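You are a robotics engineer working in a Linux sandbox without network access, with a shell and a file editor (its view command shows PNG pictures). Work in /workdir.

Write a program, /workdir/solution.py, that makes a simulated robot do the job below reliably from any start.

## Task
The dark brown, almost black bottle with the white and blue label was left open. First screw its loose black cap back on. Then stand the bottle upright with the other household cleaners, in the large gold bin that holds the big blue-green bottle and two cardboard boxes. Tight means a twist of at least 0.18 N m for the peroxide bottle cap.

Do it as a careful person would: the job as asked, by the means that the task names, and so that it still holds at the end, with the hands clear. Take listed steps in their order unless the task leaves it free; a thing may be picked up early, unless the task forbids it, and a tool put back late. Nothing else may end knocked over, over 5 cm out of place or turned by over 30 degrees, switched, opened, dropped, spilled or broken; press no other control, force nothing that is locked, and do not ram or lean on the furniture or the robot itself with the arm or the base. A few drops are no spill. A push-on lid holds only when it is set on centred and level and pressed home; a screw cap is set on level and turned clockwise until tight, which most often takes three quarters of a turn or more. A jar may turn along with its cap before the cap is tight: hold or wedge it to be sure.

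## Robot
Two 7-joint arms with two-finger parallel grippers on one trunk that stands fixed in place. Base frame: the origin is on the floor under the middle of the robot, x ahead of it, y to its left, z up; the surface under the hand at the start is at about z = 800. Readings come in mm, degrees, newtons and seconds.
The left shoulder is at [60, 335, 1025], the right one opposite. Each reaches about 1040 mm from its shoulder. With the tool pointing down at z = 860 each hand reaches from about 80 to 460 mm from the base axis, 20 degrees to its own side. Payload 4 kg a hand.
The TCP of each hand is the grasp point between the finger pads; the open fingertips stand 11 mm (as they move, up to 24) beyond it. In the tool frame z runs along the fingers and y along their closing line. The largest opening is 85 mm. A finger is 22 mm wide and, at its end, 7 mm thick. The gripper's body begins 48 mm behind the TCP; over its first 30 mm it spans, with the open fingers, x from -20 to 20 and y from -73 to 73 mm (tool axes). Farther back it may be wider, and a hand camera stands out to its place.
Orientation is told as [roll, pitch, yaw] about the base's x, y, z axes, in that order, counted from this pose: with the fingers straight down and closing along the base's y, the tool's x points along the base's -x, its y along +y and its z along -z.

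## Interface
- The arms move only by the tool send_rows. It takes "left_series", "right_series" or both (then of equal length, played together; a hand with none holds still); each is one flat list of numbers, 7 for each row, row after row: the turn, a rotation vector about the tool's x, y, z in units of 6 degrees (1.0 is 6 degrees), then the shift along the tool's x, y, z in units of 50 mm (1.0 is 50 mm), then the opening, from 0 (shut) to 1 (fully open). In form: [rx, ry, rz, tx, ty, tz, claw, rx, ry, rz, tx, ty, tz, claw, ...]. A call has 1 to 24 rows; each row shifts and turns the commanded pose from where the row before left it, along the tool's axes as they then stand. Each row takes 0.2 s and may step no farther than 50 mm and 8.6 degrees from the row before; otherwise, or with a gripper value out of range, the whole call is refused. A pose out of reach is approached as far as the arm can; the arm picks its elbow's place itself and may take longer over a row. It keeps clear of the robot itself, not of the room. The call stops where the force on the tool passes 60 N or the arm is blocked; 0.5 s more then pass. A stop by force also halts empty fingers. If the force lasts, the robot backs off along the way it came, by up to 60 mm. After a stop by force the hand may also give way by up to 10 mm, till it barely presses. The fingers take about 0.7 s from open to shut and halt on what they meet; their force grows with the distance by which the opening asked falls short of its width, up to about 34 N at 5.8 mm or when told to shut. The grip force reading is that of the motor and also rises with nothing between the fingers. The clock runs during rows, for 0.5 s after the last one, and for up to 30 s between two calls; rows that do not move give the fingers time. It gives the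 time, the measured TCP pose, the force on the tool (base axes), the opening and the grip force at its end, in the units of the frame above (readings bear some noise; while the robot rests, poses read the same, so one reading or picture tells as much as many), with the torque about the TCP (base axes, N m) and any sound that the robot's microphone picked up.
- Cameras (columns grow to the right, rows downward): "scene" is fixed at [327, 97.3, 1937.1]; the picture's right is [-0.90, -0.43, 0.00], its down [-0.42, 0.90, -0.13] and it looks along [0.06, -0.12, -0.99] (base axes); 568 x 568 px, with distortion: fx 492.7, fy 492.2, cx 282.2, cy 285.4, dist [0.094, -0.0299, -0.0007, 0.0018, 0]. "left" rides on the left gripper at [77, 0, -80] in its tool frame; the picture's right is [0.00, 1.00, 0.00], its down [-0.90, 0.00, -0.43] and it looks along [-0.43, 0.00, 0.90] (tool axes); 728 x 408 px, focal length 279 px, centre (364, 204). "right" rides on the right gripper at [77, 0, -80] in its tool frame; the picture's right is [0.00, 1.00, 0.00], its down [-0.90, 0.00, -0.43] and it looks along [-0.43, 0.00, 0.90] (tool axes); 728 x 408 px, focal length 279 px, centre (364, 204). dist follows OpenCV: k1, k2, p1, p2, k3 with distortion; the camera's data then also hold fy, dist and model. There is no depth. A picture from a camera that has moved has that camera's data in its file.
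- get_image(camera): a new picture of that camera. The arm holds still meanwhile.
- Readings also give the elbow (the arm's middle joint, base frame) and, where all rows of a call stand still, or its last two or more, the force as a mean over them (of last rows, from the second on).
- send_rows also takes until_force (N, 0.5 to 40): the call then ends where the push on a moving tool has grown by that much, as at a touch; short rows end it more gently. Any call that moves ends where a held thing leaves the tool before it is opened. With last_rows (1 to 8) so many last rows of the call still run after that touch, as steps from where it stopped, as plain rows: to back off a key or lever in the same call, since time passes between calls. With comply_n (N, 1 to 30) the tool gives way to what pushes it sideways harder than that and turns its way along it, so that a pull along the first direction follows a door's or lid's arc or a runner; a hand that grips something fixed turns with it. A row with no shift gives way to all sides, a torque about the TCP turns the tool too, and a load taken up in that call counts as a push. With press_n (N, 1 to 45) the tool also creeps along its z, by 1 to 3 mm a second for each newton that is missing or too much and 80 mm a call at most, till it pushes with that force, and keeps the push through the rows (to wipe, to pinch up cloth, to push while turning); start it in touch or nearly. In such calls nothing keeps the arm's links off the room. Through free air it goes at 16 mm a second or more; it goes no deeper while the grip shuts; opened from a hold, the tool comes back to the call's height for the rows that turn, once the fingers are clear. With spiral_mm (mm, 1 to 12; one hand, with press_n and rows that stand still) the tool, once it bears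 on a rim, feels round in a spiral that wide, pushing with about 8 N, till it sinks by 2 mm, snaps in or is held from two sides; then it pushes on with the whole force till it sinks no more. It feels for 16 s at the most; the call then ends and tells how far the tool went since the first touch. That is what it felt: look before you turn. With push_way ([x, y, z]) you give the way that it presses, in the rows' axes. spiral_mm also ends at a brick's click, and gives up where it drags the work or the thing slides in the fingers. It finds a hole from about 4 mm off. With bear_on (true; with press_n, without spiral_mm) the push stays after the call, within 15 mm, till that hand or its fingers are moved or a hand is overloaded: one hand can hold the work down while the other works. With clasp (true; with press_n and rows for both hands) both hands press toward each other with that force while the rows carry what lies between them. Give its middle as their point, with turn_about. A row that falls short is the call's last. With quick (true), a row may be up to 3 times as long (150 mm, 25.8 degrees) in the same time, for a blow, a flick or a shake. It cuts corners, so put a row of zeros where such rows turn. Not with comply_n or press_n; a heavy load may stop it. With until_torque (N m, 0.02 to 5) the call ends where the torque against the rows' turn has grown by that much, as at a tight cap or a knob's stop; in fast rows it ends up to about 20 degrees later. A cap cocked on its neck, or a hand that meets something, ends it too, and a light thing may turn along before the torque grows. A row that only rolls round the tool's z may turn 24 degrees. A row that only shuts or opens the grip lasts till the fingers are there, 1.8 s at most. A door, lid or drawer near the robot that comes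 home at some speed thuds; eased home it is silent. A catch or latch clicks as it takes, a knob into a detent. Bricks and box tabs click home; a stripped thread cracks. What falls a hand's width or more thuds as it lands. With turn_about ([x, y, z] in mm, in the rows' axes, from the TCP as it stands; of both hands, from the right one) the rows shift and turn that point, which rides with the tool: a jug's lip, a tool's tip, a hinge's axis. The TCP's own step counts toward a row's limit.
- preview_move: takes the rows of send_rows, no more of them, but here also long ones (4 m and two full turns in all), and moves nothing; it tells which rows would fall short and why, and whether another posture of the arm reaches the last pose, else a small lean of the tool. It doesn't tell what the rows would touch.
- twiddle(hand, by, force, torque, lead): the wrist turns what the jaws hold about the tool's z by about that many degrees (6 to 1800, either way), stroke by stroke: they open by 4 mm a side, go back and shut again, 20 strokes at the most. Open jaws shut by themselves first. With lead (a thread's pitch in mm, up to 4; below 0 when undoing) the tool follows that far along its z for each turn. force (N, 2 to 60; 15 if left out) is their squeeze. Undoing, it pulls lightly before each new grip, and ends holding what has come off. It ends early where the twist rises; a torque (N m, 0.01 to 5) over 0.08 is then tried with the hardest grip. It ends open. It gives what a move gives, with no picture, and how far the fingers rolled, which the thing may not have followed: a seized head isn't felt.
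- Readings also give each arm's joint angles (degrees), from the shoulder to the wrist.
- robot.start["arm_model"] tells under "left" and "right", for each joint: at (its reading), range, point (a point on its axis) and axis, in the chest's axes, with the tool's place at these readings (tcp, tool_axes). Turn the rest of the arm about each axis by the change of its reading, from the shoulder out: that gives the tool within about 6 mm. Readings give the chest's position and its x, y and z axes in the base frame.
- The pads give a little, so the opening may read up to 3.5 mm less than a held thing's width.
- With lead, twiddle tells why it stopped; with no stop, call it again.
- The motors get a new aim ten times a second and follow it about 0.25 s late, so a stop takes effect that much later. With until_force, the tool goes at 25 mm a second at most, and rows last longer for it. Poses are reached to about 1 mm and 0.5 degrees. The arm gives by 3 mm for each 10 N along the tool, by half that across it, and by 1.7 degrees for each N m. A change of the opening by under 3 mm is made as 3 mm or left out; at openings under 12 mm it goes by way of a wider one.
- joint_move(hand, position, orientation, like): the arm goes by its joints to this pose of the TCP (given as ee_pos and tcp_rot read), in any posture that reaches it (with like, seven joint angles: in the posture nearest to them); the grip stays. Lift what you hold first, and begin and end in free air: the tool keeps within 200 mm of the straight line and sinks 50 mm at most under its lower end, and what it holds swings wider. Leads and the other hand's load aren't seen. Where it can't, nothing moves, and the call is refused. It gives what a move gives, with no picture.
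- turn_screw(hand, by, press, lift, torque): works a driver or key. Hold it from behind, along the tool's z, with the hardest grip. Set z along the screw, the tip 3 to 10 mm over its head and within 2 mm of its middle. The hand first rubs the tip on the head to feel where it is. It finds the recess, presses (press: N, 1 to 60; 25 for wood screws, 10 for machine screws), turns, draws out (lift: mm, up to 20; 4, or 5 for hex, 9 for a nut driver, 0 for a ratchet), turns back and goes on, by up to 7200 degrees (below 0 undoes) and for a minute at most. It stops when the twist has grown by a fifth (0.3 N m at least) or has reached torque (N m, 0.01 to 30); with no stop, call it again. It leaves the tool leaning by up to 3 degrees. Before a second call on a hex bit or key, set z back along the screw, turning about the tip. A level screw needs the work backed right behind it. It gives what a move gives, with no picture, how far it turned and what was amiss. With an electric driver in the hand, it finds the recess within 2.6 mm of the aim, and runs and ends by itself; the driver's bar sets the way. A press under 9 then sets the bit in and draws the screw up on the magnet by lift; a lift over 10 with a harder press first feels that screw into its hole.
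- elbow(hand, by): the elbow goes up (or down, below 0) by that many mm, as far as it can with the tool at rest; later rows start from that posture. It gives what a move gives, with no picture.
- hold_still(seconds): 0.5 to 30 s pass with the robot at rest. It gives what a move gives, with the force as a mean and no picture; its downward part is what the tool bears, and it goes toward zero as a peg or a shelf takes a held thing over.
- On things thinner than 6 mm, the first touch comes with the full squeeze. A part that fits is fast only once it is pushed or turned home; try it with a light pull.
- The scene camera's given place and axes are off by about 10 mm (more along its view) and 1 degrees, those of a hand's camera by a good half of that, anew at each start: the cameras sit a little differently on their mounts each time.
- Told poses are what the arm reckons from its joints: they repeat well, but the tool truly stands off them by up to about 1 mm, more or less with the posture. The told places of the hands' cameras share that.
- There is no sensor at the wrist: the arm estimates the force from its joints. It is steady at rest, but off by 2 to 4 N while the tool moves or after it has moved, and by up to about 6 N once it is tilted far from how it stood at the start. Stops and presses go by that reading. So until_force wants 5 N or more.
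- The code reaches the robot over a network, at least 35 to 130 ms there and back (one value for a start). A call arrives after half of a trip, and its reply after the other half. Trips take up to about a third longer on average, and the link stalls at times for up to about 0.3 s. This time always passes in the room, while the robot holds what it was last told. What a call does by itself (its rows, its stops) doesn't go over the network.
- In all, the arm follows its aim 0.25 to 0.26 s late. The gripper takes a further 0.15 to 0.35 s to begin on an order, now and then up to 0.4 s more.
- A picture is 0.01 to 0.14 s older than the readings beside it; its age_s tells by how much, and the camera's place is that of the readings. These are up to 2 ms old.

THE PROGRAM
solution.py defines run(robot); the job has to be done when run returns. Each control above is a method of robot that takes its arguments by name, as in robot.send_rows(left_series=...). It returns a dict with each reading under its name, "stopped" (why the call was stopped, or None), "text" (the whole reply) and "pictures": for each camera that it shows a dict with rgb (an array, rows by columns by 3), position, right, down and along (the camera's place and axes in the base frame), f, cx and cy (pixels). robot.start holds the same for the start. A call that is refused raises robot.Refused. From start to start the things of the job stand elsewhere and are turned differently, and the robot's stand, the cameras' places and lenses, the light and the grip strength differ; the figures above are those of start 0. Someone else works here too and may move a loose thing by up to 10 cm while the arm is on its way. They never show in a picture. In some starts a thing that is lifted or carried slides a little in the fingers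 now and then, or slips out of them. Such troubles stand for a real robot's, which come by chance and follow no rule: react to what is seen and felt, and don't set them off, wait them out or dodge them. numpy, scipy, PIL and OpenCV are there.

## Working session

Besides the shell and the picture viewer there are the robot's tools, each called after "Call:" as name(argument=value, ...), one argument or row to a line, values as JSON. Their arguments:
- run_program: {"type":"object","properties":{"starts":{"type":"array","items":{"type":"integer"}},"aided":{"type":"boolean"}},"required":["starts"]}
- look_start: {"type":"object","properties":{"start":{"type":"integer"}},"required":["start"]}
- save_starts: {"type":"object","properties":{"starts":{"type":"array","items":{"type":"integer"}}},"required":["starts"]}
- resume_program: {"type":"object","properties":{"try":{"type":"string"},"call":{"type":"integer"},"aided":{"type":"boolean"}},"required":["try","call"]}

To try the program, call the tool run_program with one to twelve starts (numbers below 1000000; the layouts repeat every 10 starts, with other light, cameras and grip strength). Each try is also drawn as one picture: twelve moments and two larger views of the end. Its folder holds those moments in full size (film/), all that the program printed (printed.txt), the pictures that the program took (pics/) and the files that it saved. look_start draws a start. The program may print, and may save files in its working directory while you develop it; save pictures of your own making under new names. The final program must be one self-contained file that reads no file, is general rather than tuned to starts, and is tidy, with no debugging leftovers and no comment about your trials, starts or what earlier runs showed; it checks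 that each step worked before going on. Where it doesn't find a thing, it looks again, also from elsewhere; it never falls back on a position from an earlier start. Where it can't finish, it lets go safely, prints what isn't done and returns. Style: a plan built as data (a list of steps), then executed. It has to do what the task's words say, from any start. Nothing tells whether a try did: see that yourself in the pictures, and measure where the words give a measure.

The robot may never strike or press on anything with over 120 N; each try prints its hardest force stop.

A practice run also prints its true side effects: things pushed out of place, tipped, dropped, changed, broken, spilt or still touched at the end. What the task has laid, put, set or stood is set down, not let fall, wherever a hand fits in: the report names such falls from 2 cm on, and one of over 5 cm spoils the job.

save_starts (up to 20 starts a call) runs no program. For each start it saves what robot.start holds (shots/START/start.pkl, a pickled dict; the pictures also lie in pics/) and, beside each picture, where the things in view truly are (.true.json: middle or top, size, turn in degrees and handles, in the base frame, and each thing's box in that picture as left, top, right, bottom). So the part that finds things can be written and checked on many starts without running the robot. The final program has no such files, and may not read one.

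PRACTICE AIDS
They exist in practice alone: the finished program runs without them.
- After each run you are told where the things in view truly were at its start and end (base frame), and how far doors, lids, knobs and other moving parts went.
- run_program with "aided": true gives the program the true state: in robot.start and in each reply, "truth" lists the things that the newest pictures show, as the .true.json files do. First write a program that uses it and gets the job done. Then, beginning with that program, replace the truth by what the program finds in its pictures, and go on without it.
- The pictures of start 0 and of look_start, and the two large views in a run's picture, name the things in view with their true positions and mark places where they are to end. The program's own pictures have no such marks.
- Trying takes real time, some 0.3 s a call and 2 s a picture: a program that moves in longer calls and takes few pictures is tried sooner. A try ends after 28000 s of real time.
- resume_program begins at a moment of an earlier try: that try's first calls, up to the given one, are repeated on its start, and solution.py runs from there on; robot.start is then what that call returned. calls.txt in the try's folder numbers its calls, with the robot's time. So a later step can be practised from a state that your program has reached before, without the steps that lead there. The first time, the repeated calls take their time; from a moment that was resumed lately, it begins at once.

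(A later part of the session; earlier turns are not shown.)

Call:
run_program(
  starts=[0,3,4,5,6,7],
  aided=true,
)

```text
start 0: the program ran to its end; ended at 263 s after 153 calls; force stops 0; side effects: none; picture: runs/011_start0/film.png
truly, at the start (base frame, mm): peroxide bottle middle [300.0, 55.0, 880.0], turned -92.0 degrees; household cleaner bin top [855.0, 58.0, 803.0], turned -90.0 degrees; pine hand soap bottle pump middle [494.0, 248.0, 973.0], slid to -0.0 (shut 0.0, open 13.0); small sanitizer bottle pump middle [485.0, 164.0, 959.0], slid to -0.0 (shut 0.0, open 13.0); pumpkin hand wash bottle pump middle [566.0, 243.0, 977.0], slid to -0.0 (shut 0.0, open 13.0); large sanitizer bottle pump middle [642.0, 165.0, 1054.0], slid to -0.0 (shut 0.0, open 13.0); sanitizer spray bottle trigger middle [508.0, 208.0, 916.0], turned to -0.0 degrees (shut 0.0, open 20.0); foaming soap bottle pump middle [638.0, 252.0, 956.0], slid to -0.0 (shut 0.0, open 13.0); small sanitizer bottle middle [489.0, 158.0, 869.0], turned -90.0 degrees; sanitizer spray bottle middle [521.0, 200.0, 875.0], turned -90.0 degrees; pine hand soap bottle middle [499.0, 246.0, 876.0], turned -80.0 degrees; red checked tin middle [607.0, 159.0, 895.0], turned -91.0 degrees; pumpkin hand wash bottle middle [567.0, 248.0, 878.0], turned -80.0 degrees; toothbrush middle [563.0, 88.0, 867.0], turned 0.0 degrees; toothbrush middle [557.0, 74.0, 866.0], turned 0.0 degrees; large sanitizer bottle middle [649.0, 171.0, 917.0], turned -90.0 degrees
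truly, at the end (base frame, mm): peroxide bottle middle [788.0, 20.0, 883.0], turned -90.0 degrees; household cleaner bin top [855.0, 58.0, 803.0], turned -90.0 degrees; small sanitizer bottle pump middle [485.0, 164.0, 959.0], slid to -0.0 (shut 0.0, open 13.0); large sanitizer bottle pump middle [642.0, 165.0, 1054.0], slid to -0.0 (shut 0.0, open 13.0); pine hand soap bottle pump middle [494.0, 248.0, 973.0], slid to -0.0 (shut 0.0, open 13.0); cleaning rag middle [484.0, -429.0, 805.0], its own corners [[420.0, -362.0, 801.0], [419.0, -366.0, 803.0], [416.0, -367.0, 805.0], [425.0, -361.0, 808.0]], 27% lying open; pumpkin hand wash bottle pump middle [566.0, 243.0, 977.0], slid to -0.0 (shut 0.0, open 13.0); dish wand handle middle [572.0, 53.0, 870.0], turned 0.0 degrees; toothbrush middle [557.0, 74.0, 866.0], turned 0.0 degrees; toothbrush middle [563.0, 88.0, 867.0], turned 0.0 degrees; scrub sponge middle [485.0, -590.0, 811.0]; small sanitizer bottle middle [489.0, 158.0, 869.0], turned -90.0 degrees; red checked tin middle [607.0, 159.0, 895.0], turned -91.0 degrees; scrubbing glove middle [548.0, -18.0, 845.0]; wrapped white sponge pack middle [655.0, -17.0, 890.0]; scrubber basket middle [572.0, 12.0, 859.0], turned -90.0 degrees
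truly, parts that move: pine hand soap bottle pump slides from 0 (shut) to 13 (open) mm: -0 at the start, -0 to -0 on the way, -0 at the end; small sanitizer bottle pump slides from 0 (shut) to 13 (open) mm: -0 at the start, -0 to -0 on the way, -0 at the end; pumpkin hand wash bottle pump slides from 0 (shut) to 13 (open) mm: -0 at the start, -0 to -0 on the way, -0 at the end; large sanitizer bottle pump slides from 0 (shut) to 13 (open) mm: -0 at the start, -0 to -0 on the way, -0 at the end; sanitizer spray bottle trigger turns from 0 (shut) to 20 (open) degrees: -0 at the start, -0 to -0 on the way, -0 at the end; foaming soap bottle pump slides from 0 (shut) to 13 (open) mm: -0 at the start, -0 to -0 on the way, -0 at the end; dashboard spray button slides from 0 (shut) to 5 (open) mm: -0 at the start, -0 to -0 on the way, -0 at the end; degreaser spray bottle trigger turns from 0 (shut) to 20 (open) degrees: -0 at the start, -0 to -0 on the way, -0 at the end
Could not take the closed bottle: the bottle has slid down in the fingers.
Done: the closed bottle stands in the bin.

start 3: the program ran to its end; ended at 22 s after 13 calls; force stops 0; side effects: none; picture: runs/011_start3/film.png
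truly, at the start (base frame, mm): peroxide bottle middle [252.0, 87.0, 880.0], turned -132.0 degrees; household cleaner bin top [855.0, 108.0, 803.0], turned -90.0 degrees; cleaning rag middle [470.0, -124.0, 836.0], its own corners [[500.0, -51.0, 806.0], [496.0, -54.0, 805.0], [492.0, -54.0, 804.0], [482.0, -51.0, 804.0]], 11% lying open; cleaning rag middle [483.0, -126.0, 836.0], its own corners [[514.0, -59.0, 805.0], [511.0, -61.0, 804.0], [507.0, -61.0, 804.0], [501.0, -58.0, 807.0]], 13% lying open; cleaning rag middle [495.0, -121.0, 835.0], its own corners [[529.0, -56.0, 805.0], [526.0, -59.0, 804.0], [522.0, -59.0, 804.0], [516.0, -55.0, 806.0]], 15% lying open; pine hand soap bottle pump middle [494.0, 298.0, 973.0], slid to -0.0 (shut 0.0, open 13.0); cleaning rag middle [509.0, -124.0, 834.0], its own corners [[544.0, -51.0, 805.0], [541.0, -54.0, 804.0], [538.0, -54.0, 804.0], [531.0, -51.0, 807.0]], 16% lying open; small sanitizer bottle pump middle [485.0, 214.0, 959.0], slid to -0.0 (shut 0.0, open 13.0); cleaning rag middle [523.0, -126.0, 834.0], its own corners [[559.0, -64.0, 805.0], [556.0, -66.0, 804.0], [552.0, -67.0, 804.0], [546.0, -63.0, 806.0]], 17% lying open; cleaning rag middle [537.0, -121.0, 834.0], its own corners [[575.0, -50.0, 805.0], [571.0, -53.0, 804.0], [567.0, -52.0, 804.0], [560.0, -49.0, 806.0]], 17% lying open; cleaning rag middle [551.0, -124.0, 833.0], its own corners [[590.0, -52.0, 805.0], [587.0, -54.0, 804.0], [583.0, -54.0, 804.0], [576.0, -51.0, 807.0]], 18% lying open; rag basket middle [571.0, -126.0, 859.0], turned -90.0 degrees; cleaning rag middle [565.0, -127.0, 833.0], its own corners [[605.0, -67.0, 805.0], [602.0, -69.0, 804.0], [598.0, -69.0, 804.0], [591.0, -66.0, 806.0]], 20% lying open; cleaning rag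 middle [580.0, -121.0, 832.0], its own corners [[621.0, -55.0, 805.0], [618.0, -57.0, 805.0], [614.0, -57.0, 804.0], [606.0, -54.0, 806.0]], 19% lying open; pumpkin hand wash bottle pump middle [566.0, 293.0, 977.0], slid to -0.0 (shut 0.0, open 13.0); cleaning rag middle [596.0, -124.0, 832.0], its own corners [[638.0, -62.0, 805.0], [634.0, -64.0, 805.0], [631.0, -65.0, 804.0], [623.0, -61.0, 807.0]], 21% lying open
truly, at the end (base frame, mm): peroxide bottle middle [252.0, 87.0, 880.0], turned -132.0 degrees; household cleaner bin top [855.0, 108.0, 803.0], turned -90.0 degrees; small sanitizer bottle pump middle [485.0, 214.0, 959.0], slid to -0.0 (shut 0.0, open 13.0); cleaning rag middle [484.0, -379.0, 805.0], its own corners [[420.0, -312.0, 801.0], [419.0, -315.0, 803.0], [416.0, -317.0, 805.0], [425.0, -311.0, 808.0]], 27% lying open; peroxide bottle cap middle [330.0, -70.0, 808.0], turned -90.0 degrees; scrub sponge middle [485.0, -540.0, 811.0]; pine hand soap bottle pump middle [494.0, 298.0, 973.0], slid to -0.0 (shut 0.0, open 13.0); dish wand handle middle [572.0, 103.0, 870.0], turned 0.0 degrees; cleaning rag middle [470.0, -124.0, 836.0], its own corners [[500.0, -51.0, 806.0], [496.0, -54.0, 805.0], [492.0, -54.0, 804.0], [482.0, -51.0, 804.0]], 11% lying open; scrubbing glove middle [548.0, 32.0, 845.0]; sanitizer spray bottle trigger middle [508.0, 258.0, 916.0], turned to -0.0 degrees (shut 0.0, open 20.0); toothbrush middle [557.0, 124.0, 866.0], turned 0.0 degrees; small sanitizer bottle middle [489.0, 208.0, 869.0], turned -90.0 degrees; cleaning rag middle [483.0, -126.0, 836.0], its own corners [[514.0, -59.0, 805.0], [511.0, -61.0, 804.0], [507.0, -61.0, 804.0], [501.0, -58.0, 807.0]], 13% lying open; large sanitizer bottle pump middle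 [642.0, 215.0, 1054.0], slid to -0.0 (shut 0.0, open 13.0); cleaning rag middle [495.0, -121.0, 835.0], its own corners [[529.0, -56.0, 805.0], [526.0, -59.0, 804.0], [522.0, -59.0, 804.0], [516.0, -55.0, 806.0]], 15% lying open
truly, parts that move: pine hand soap bottle pump slides from 0 (shut) to 13 (open) mm: -0 at the start, -0 to -0 on the way, -0 at the end; small sanitizer bottle pump slides from 0 (shut) to 13 (open) mm: -0 at the start, -0 to -0 on the way, -0 at the end; pumpkin hand wash bottle pump slides from 0 (shut) to 13 (open) mm: -0 at the start, -0 to -0 on the way, -0 at the end; large sanitizer bottle pump slides from 0 (shut) to 13 (open) mm: -0 at the start, -0 to -0 on the way, -0 at the end; sanitizer spray bottle trigger turns from 0 (shut) to 20 (open) degrees: -0 at the start, -0 to -0 on the way, -0 at the end; foaming soap bottle pump slides from 0 (shut) to 13 (open) mm: -0 at the start, -0 to -0 on the way, -0 at the end
Could not find the bottle: the left hand fell short of [ 330.   20. 1130.].
Could not find the bottle: the left hand fell short of [ 330.   20. 1130.].
Could not find the bottle: the left hand fell short of [ 330.   20. 1130.].
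Could not find the bottle: the left hand fell short of [ 330.   20. 1130.].
Not done: the cap is not screwed tight; the bottle is not standing in the bin.

start 4: the program ran to its end; ended at 378 s after 215 calls; force stops 0; side effects: none; picture: runs/011_start4/film.png
truly, at the start (base frame, mm): peroxide bottle middle [298.0, 19.0, 880.0], turned -128.0 degrees; household cleaner bin top [855.0, 108.0, 803.0], turned -90.0 degrees; small sanitizer bottle pump middle [485.0, 214.0, 959.0], slid to -0.0 (shut 0.0, open 13.0); pine hand soap bottle pump middle [494.0, 298.0, 973.0], slid to -0.0 (shut 0.0, open 13.0); pumpkin hand wash bottle pump middle [566.0, 293.0, 977.0], slid to -0.0 (shut 0.0, open 13.0); sanitizer spray bottle trigger middle [508.0, 258.0, 916.0], turned to -0.0 degrees (shut 0.0, open 20.0); large sanitizer bottle pump middle [642.0, 215.0, 1054.0], slid to -0.0 (shut 0.0, open 13.0); small sanitizer bottle middle [489.0, 208.0, 869.0], turned -90.0 degrees; sanitizer spray bottle middle [521.0, 250.0, 875.0], turned -90.0 degrees; pine hand soap bottle middle [499.0, 296.0, 876.0], turned -80.0 degrees; foaming soap bottle pump middle [638.0, 302.0, 956.0], slid to -0.0 (shut 0.0, open 13.0); red checked tin middle [607.0, 209.0, 895.0], turned -91.0 degrees; toothbrush middle [563.0, 138.0, 867.0], turned 0.0 degrees; toothbrush middle [557.0, 124.0, 866.0], turned 0.0 degrees; pumpkin hand wash bottle middle [567.0, 298.0, 878.0], turned -80.0 degrees; cleaning rag middle [470.0, -124.0, 836.0], its own corners [[500.0, -51.0, 806.0], [496.0, -54.0, 805.0], [492.0, -54.0, 804.0], [482.0, -51.0, 804.0]], 11% lying open
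truly, at the end (base frame, mm): peroxide bottle middle [274.0, 105.0, 880.0], turned -161.0 degrees; household cleaner bin top [855.0, 108.0, 803.0], turned -90.0 degrees; peroxide bottle cap middle [274.0, 105.0, 955.0], turned -100.0 degrees; small sanitizer bottle pump middle [485.0, 214.0, 959.0], slid to -0.0 (shut 0.0, open 13.0); small sanitizer bottle middle [489.0, 208.0, 869.0], turned -90.0 degrees; pine hand soap bottle pump middle [494.0, 298.0, 973.0], slid to -0.0 (shut 0.0, open 13.0); sanitizer spray bottle trigger middle [508.0, 258.0, 916.0], turned to -0.0 degrees (shut 0.0, open 20.0); toothbrush middle [557.0, 124.0, 866.0], turned 0.0 degrees; cleaning rag middle [484.0, -379.0, 805.0], its own corners [[420.0, -312.0, 801.0], [419.0, -315.0, 803.0], [416.0, -317.0, 805.0], [425.0, -311.0, 808.0]], 27% lying open; dish wand handle middle [572.0, 103.0, 870.0], turned 0.0 degrees; sanitizer spray bottle middle [521.0, 250.0, 875.0], turned -90.0 degrees; toothbrush middle [563.0, 138.0, 867.0], turned 0.0 degrees; pine hand soap bottle middle [499.0, 296.0, 876.0], turned -80.0 degrees; scrub sponge middle [485.0, -540.0, 811.0]; scrubbing glove middle [548.0, 32.0, 845.0]; scrubbing glove middle [546.0, 40.0, 829.0]
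truly, parts that move: small sanitizer bottle pump slides from 0 (shut) to 13 (open) mm: -0 at the start, -0 to -0 on the way, -0 at the end; pine hand soap bottle pump slides from 0 (shut) to 13 (open) mm: -0 at the start, -0 to -0 on the way, -0 at the end; pumpkin hand wash bottle pump slides from 0 (shut) to 13 (open) mm: -0 at the start, -0 to -0 on the way, -0 at the end; sanitizer spray bottle trigger turns from 0 (shut) to 20 (open) degrees: -0 at the start, -0 to -0 on the way, -0 at the end; large sanitizer bottle pump slides from 0 (shut) to 13 (open) mm: -0 at the start, -0 to -0 on the way, -0 at the end; foaming soap bottle pump slides from 0 (shut) to 13 (open) mm: -0 at the start, -0 to -0 on the way, -0 at the end; staple remover handle turns from 0 (shut) to 16 (open) degrees: -0 at the start, -0 to -0 on the way, -0 at the end; degreaser spray bottle trigger turns from 0 (shut) to 20 (open) degrees: -0 at the start, -0 to -0 on the way, -0 at the end
Could not bring the bottle to the right hand: the thing slipped out of the left fingers.
Could not take the closed bottle: the bottle has slid down in the fingers.
Could not take the closed bottle: the thing slipped out of the left fingers.
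Could not take the closed bottle: the bottle has slid down in the fingers.
Could not take the closed bottle: the bottle has slid down in the fingers.
Not done: the bottle is not standing in the bin.

start 5: the program ran to its end; ended at 304 s after 185 calls; force stops 0; side effects: none; picture: runs/011_start5/film.png
truly, at the start (base frame, mm): peroxide bottle middle [387.0, 89.0, 880.0], turned 163.0 degrees; household cleaner bin top [855.0, 108.0, 803.0], turned -90.0 degrees; small sanitizer bottle pump middle [485.0, 214.0, 959.0], slid to -0.0 (shut 0.0, open 13.0); pine hand soap bottle pump middle [494.0, 298.0, 973.0], slid to -0.0 (shut 0.0, open 13.0); pumpkin hand wash bottle pump middle [566.0, 293.0, 977.0], slid to -0.0 (shut 0.0, open 13.0); sanitizer spray bottle trigger middle [508.0, 258.0, 916.0], turned to -0.0 degrees (shut 0.0, open 20.0); large sanitizer bottle pump middle [642.0, 215.0, 1054.0], slid to -0.0 (shut 0.0, open 13.0); small sanitizer bottle middle [489.0, 208.0, 869.0], turned -90.0 degrees; sanitizer spray bottle middle [521.0, 250.0, 875.0], turned -90.0 degrees; pine hand soap bottle middle [499.0, 296.0, 876.0], turned -80.0 degrees; foaming soap bottle pump middle [638.0, 302.0, 956.0], slid to -0.0 (shut 0.0, open 13.0); red checked tin middle [607.0, 209.0, 895.0], turned -91.0 degrees; toothbrush middle [563.0, 138.0, 867.0], turned 0.0 degrees; pumpkin hand wash bottle middle [567.0, 298.0, 878.0], turned -80.0 degrees; toothbrush middle [557.0, 124.0, 866.0], turned 0.0 degrees; dish wand handle middle [572.0, 103.0, 870.0], turned 0.0 degrees
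truly, at the end (base frame, mm): peroxide bottle middle [792.0, 72.0, 883.0], turned -180.0 degrees; household cleaner bin top [855.0, 108.0, 803.0], turned -90.0 degrees; small sanitizer bottle pump middle [485.0, 214.0, 959.0], slid to -0.0 (shut 0.0, open 13.0); large sanitizer bottle pump middle [642.0, 215.0, 1054.0], slid to -0.0 (shut 0.0, open 13.0); pine hand soap bottle pump middle [494.0, 298.0, 973.0], slid to -0.0 (shut 0.0, open 13.0); pumpkin hand wash bottle pump middle [566.0, 293.0, 977.0], slid to -0.0 (shut 0.0, open 13.0); cleaning rag middle [484.0, -379.0, 805.0], its own corners [[420.0, -312.0, 801.0], [419.0, -316.0, 803.0], [416.0, -317.0, 805.0], [425.0, -311.0, 808.0]], 27% lying open; scrub sponge middle [485.0, -540.0, 811.0]; dish wand handle middle [572.0, 103.0, 870.0], turned 0.0 degrees; toothbrush middle [557.0, 124.0, 866.0], turned 0.0 degrees; toothbrush middle [563.0, 138.0, 867.0], turned 0.0 degrees; small sanitizer bottle middle [489.0, 208.0, 869.0], turned -90.0 degrees; red checked tin middle [607.0, 209.0, 895.0], turned -91.0 degrees; scrubbing glove middle [548.0, 32.0, 845.0]; wrapped white sponge pack middle [655.0, 33.0, 890.0]; scrubber basket middle [572.0, 62.0, 859.0], turned -90.0 degrees
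truly, parts that move: small sanitizer bottle pump slides from 0 (shut) to 13 (open) mm: -0 at the start, -0 to -0 on the way, -0 at the end; pine hand soap bottle pump slides from 0 (shut) to 13 (open) mm: -0 at the start, -0 to -0 on the way, -0 at the end; pumpkin hand wash bottle pump slides from 0 (shut) to 13 (open) mm: -0 at the start, -0 to -0 on the way, -0 at the end; sanitizer spray bottle trigger turns from 0 (shut) to 20 (open) degrees: -0 at the start, -0 to -0 on the way, -0 at the end; large sanitizer bottle pump slides from 0 (shut) to 13 (open) mm: -0 at the start, -0 to -0 on the way, -0 at the end; foaming soap bottle pump slides from 0 (shut) to 13 (open) mm: -0 at the start, -0 to -0 on the way, -0 at the end; staple remover handle turns from 0 (shut) to 16 (open) degrees: -0 at the start, -0 to -0 on the way, -0 at the end; degreaser spray bottle trigger turns from 0 (shut) to 20 (open) degrees: -0 at the start, -0 to -0 on the way, -0 at the end
Could not take the closed bottle: the bottle has slid down in the fingers.
Could not take the closed bottle: the bottle has slid down in the fingers.
Done: the closed bottle stands in the bin.

start 6: the program ran to its end; ended at 216 s after 128 calls; force stops 0; side effects: none; picture: runs/011_start6/film.png
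truly, at the start (base frame, mm): peroxide bottle middle [286.0, 51.0, 880.0], turned -144.0 degrees; household cleaner bin top [855.0, 158.0, 803.0], turned -90.0 degrees; small sanitizer bottle pump middle [485.0, 264.0, 959.0], slid to -0.0 (shut 0.0, open 13.0); pine hand soap bottle pump middle [494.0, 348.0, 973.0], slid to -0.0 (shut 0.0, open 13.0); large sanitizer bottle pump middle [642.0, 265.0, 1054.0], slid to -0.0 (shut 0.0, open 13.0); pumpkin hand wash bottle pump middle [566.0, 343.0, 977.0], slid to -0.0 (shut 0.0, open 13.0); sanitizer spray bottle trigger middle [508.0, 308.0, 916.0], turned to -0.0 degrees (shut 0.0, open 20.0); small sanitizer bottle middle [489.0, 258.0, 869.0], turned -90.0 degrees; sanitizer spray bottle middle [521.0, 300.0, 875.0], turned -90.0 degrees; pine hand soap bottle middle [499.0, 346.0, 876.0], turned -80.0 degrees; foaming soap bottle pump middle [638.0, 352.0, 956.0], slid to -0.0 (shut 0.0, open 13.0); red checked tin middle [607.0, 259.0, 895.0], turned -91.0 degrees; toothbrush middle [563.0, 188.0, 867.0], turned 0.0 degrees; toothbrush middle [557.0, 174.0, 866.0], turned 0.0 degrees; dish wand handle middle [572.0, 153.0, 870.0], turned 0.0 degrees; cleaning rag middle [470.0, -74.0, 836.0], its own corners [[500.0, -1.0, 806.0], [496.0, -4.0, 805.0], [492.0, -4.0, 804.0], [482.0, -1.0, 804.0]], 11% lying open
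truly, at the end (base frame, mm): peroxide bottle middle [791.0, 123.0, 883.0], turned -179.0 degrees; household cleaner bin top [855.0, 158.0, 803.0], turned -90.0 degrees; small sanitizer bottle pump middle [485.0, 264.0, 959.0], slid to -0.0 (shut 0.0, open 13.0); large sanitizer bottle pump middle [642.0, 265.0, 1054.0], slid to -0.0 (shut 0.0, open 13.0); pine hand soap bottle pump middle [494.0, 348.0, 973.0], slid to -0.0 (shut 0.0, open 13.0); scrub sponge middle [485.0, -490.0, 811.0]; pumpkin hand wash bottle pump middle [566.0, 343.0, 977.0], slid to -0.0 (shut 0.0, open 13.0); sanitizer spray bottle trigger middle [508.0, 308.0, 916.0], turned to -0.0 degrees (shut 0.0, open 20.0); cleaning rag middle [484.0, -329.0, 805.0], its own corners [[420.0, -262.0, 801.0], [419.0, -266.0, 803.0], [416.0, -267.0, 805.0], [425.0, -261.0, 808.0]], 27% lying open; dish wand handle middle [572.0, 153.0, 870.0], turned 0.0 degrees; toothbrush middle [557.0, 174.0, 866.0], turned 0.0 degrees; toothbrush middle [563.0, 188.0, 867.0], turned 0.0 degrees; small sanitizer bottle middle [489.0, 258.0, 869.0], turned -90.0 degrees; red checked tin middle [607.0, 259.0, 895.0], turned -91.0 degrees; scrubbing glove middle [548.0, 82.0, 845.0]; wrapped white sponge pack middle [655.0, 83.0, 890.0]
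truly, parts that move: small sanitizer bottle pump slides from 0 (shut) to 13 (open) mm: -0 at the start, -0 to -0 on the way, -0 at the end; pine hand soap bottle pump slides from 0 (shut) to 13 (open) mm: -0 at the start, -0 to -0 on the way, -0 at the end; large sanitizer bottle pump slides from 0 (shut) to 13 (open) mm: -0 at the start, -0 to -0 on the way, -0 at the end; pumpkin hand wash bottle pump slides from 0 (shut) to 13 (open) mm: -0 at the start, -0 to -0 on the way, -0 at the end; sanitizer spray bottle trigger turns from 0 (shut) to 20 (open) degrees: -0 at the start, -0 to -0 on the way, -0 at the end; foaming soap bottle pump slides from 0 (shut) to 13 (open) mm: -0 at the start, -0 to -0 on the way, -0 at the end; staple remover handle turns from 0 (shut) to 16 (open) degrees: -0 at the start, -0 to -0 on the way, -0 at the end; degreaser spray bottle trigger turns from 0 (shut) to 20 (open) degrees: -0 at the start, -0 to -0 on the way, -0 at the end
Done: the closed bottle stands in the bin.

start 7: the program ran to its end; ended at 218 s after 128 calls; force stops 0; side effects: none; picture: runs/011_start7/film.png
truly, at the start (base frame, mm): peroxide bottle middle [361.0, 129.0, 880.0], turned -47.0 degrees; household cleaner bin top [855.0, 108.0, 803.0], turned -90.0 degrees; small sanitizer bottle pump middle [485.0, 214.0, 959.0], slid to -0.0 (shut 0.0, open 13.0); pine hand soap bottle pump middle [494.0, 298.0, 973.0], slid to -0.0 (shut 0.0, open 13.0); pumpkin hand wash bottle pump middle [566.0, 293.0, 977.0], slid to -0.0 (shut 0.0, open 13.0); large sanitizer bottle pump middle [642.0, 215.0, 1054.0], slid to -0.0 (shut 0.0, open 13.0); sanitizer spray bottle trigger middle [508.0, 258.0, 916.0], turned to -0.0 degrees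 (shut 0.0, open 20.0); cleaning rag middle [470.0, -124.0, 836.0], its own corners [[500.0, -51.0, 806.0], [496.0, -54.0, 805.0], [492.0, -54.0, 804.0], [482.0, -51.0, 804.0]], 11% lying open; cleaning rag middle [483.0, -127.0, 836.0], its own corners [[514.0, -59.0, 805.0], [511.0, -61.0, 804.0], [507.0, -61.0, 804.0], [501.0, -58.0, 807.0]], 13% lying open; cleaning rag middle [495.0, -121.0, 835.0], its own corners [[529.0, -56.0, 805.0], [526.0, -59.0, 804.0], [522.0, -59.0, 804.0], [516.0, -56.0, 806.0]], 15% lying open; cleaning rag middle [509.0, -124.0, 834.0], its own corners [[544.0, -51.0, 805.0], [541.0, -54.0, 804.0], [538.0, -54.0, 804.0], [531.0, -51.0, 807.0]], 16% lying open; cleaning rag middle [523.0, -126.0, 834.0], its own corners [[559.0, -64.0, 805.0], [556.0, -66.0, 804.0], [552.0, -67.0, 804.0], [546.0, -63.0, 806.0]], 17% lying open; small sanitizer bottle middle [489.0, 208.0, 869.0], turned -90.0 degrees; cleaning rag middle [537.0, -121.0, 834.0], its own corners [[575.0, -50.0, 805.0], [571.0, -53.0, 804.0], [567.0, -52.0, 804.0], [560.0, -49.0, 806.0]], 17% lying open; foaming soap bottle pump middle [638.0, 302.0, 956.0], slid to -0.0 (shut 0.0, open 13.0); sanitizer spray bottle middle [521.0, 250.0, 875.0], turned -90.0 degrees
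truly, at the end (base frame, mm): peroxide bottle middle [790.0, 70.0, 883.0], turned -90.0 degrees; household cleaner bin top [855.0, 108.0, 803.0], turned -90.0 degrees; small sanitizer bottle pump middle [485.0, 214.0, 959.0], slid to -0.0 (shut 0.0, open 13.0); large sanitizer bottle pump middle [642.0, 215.0, 1054.0], slid to -0.0 (shut 0.0, open 13.0); pine hand soap bottle pump middle [494.0, 298.0, 973.0], slid to -0.0 (shut 0.0, open 13.0); pumpkin hand wash bottle pump middle [566.0, 293.0, 977.0], slid to -0.0 (shut 0.0, open 13.0); cleaning rag middle [484.0, -379.0, 805.0], its own corners [[420.0, -312.0, 801.0], [419.0, -316.0, 803.0], [416.0, -317.0, 805.0], [425.0, -311.0, 808.0]], 27% lying open; scrub sponge middle [485.0, -540.0, 811.0]; dish wand handle middle [572.0, 103.0, 870.0], turned 0.0 degrees; toothbrush middle [557.0, 124.0, 866.0], turned 0.0 degrees; toothbrush middle [563.0, 138.0, 867.0], turned 0.0 degrees; small sanitizer bottle middle [489.0, 208.0, 869.0], turned -90.0 degrees; red checked tin middle [607.0, 209.0, 895.0], turned -91.0 degrees; scrubbing glove middle [548.0, 32.0, 845.0]; wrapped white sponge pack middle [655.0, 33.0, 890.0]; scrubber basket middle [572.0, 62.0, 859.0], turned -90.0 degrees
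truly, parts that move: small sanitizer bottle pump slides from 0 (shut) to 13 (open) mm: -0 at the start, -0 to -0 on the way, -0 at the end; pine hand soap bottle pump slides from 0 (shut) to 13 (open) mm: -0 at the start, -0 to -0 on the way, -0 at the end; pumpkin hand wash bottle pump slides from 0 (shut) to 13 (open) mm: -0 at the start, -0 to -0 on the way, -0 at the end; large sanitizer bottle pump slides from 0 (shut) to 13 (open) mm: -0 at the start, -0 to -0 on the way, -0 at the end; sanitizer spray bottle trigger turns from 0 (shut) to 20 (open) degrees: -0 at the start, -0 to -0 on the way, -0 at the end; foaming soap bottle pump slides from 0 (shut) to 13 (open) mm: -0 at the start, -0 to -0 on the way, -0 at the end; staple remover handle turns from 0 (shut) to 16 (open) degrees: -0 at the start, -0 to -0 on the way, -0 at the end; degreaser spray bottle trigger turns from 0 (shut) to 20 (open) degrees: -0 at the start, -0 to -0 on the way, -0 at the end
Done: the closed bottle stands in the bin.
```

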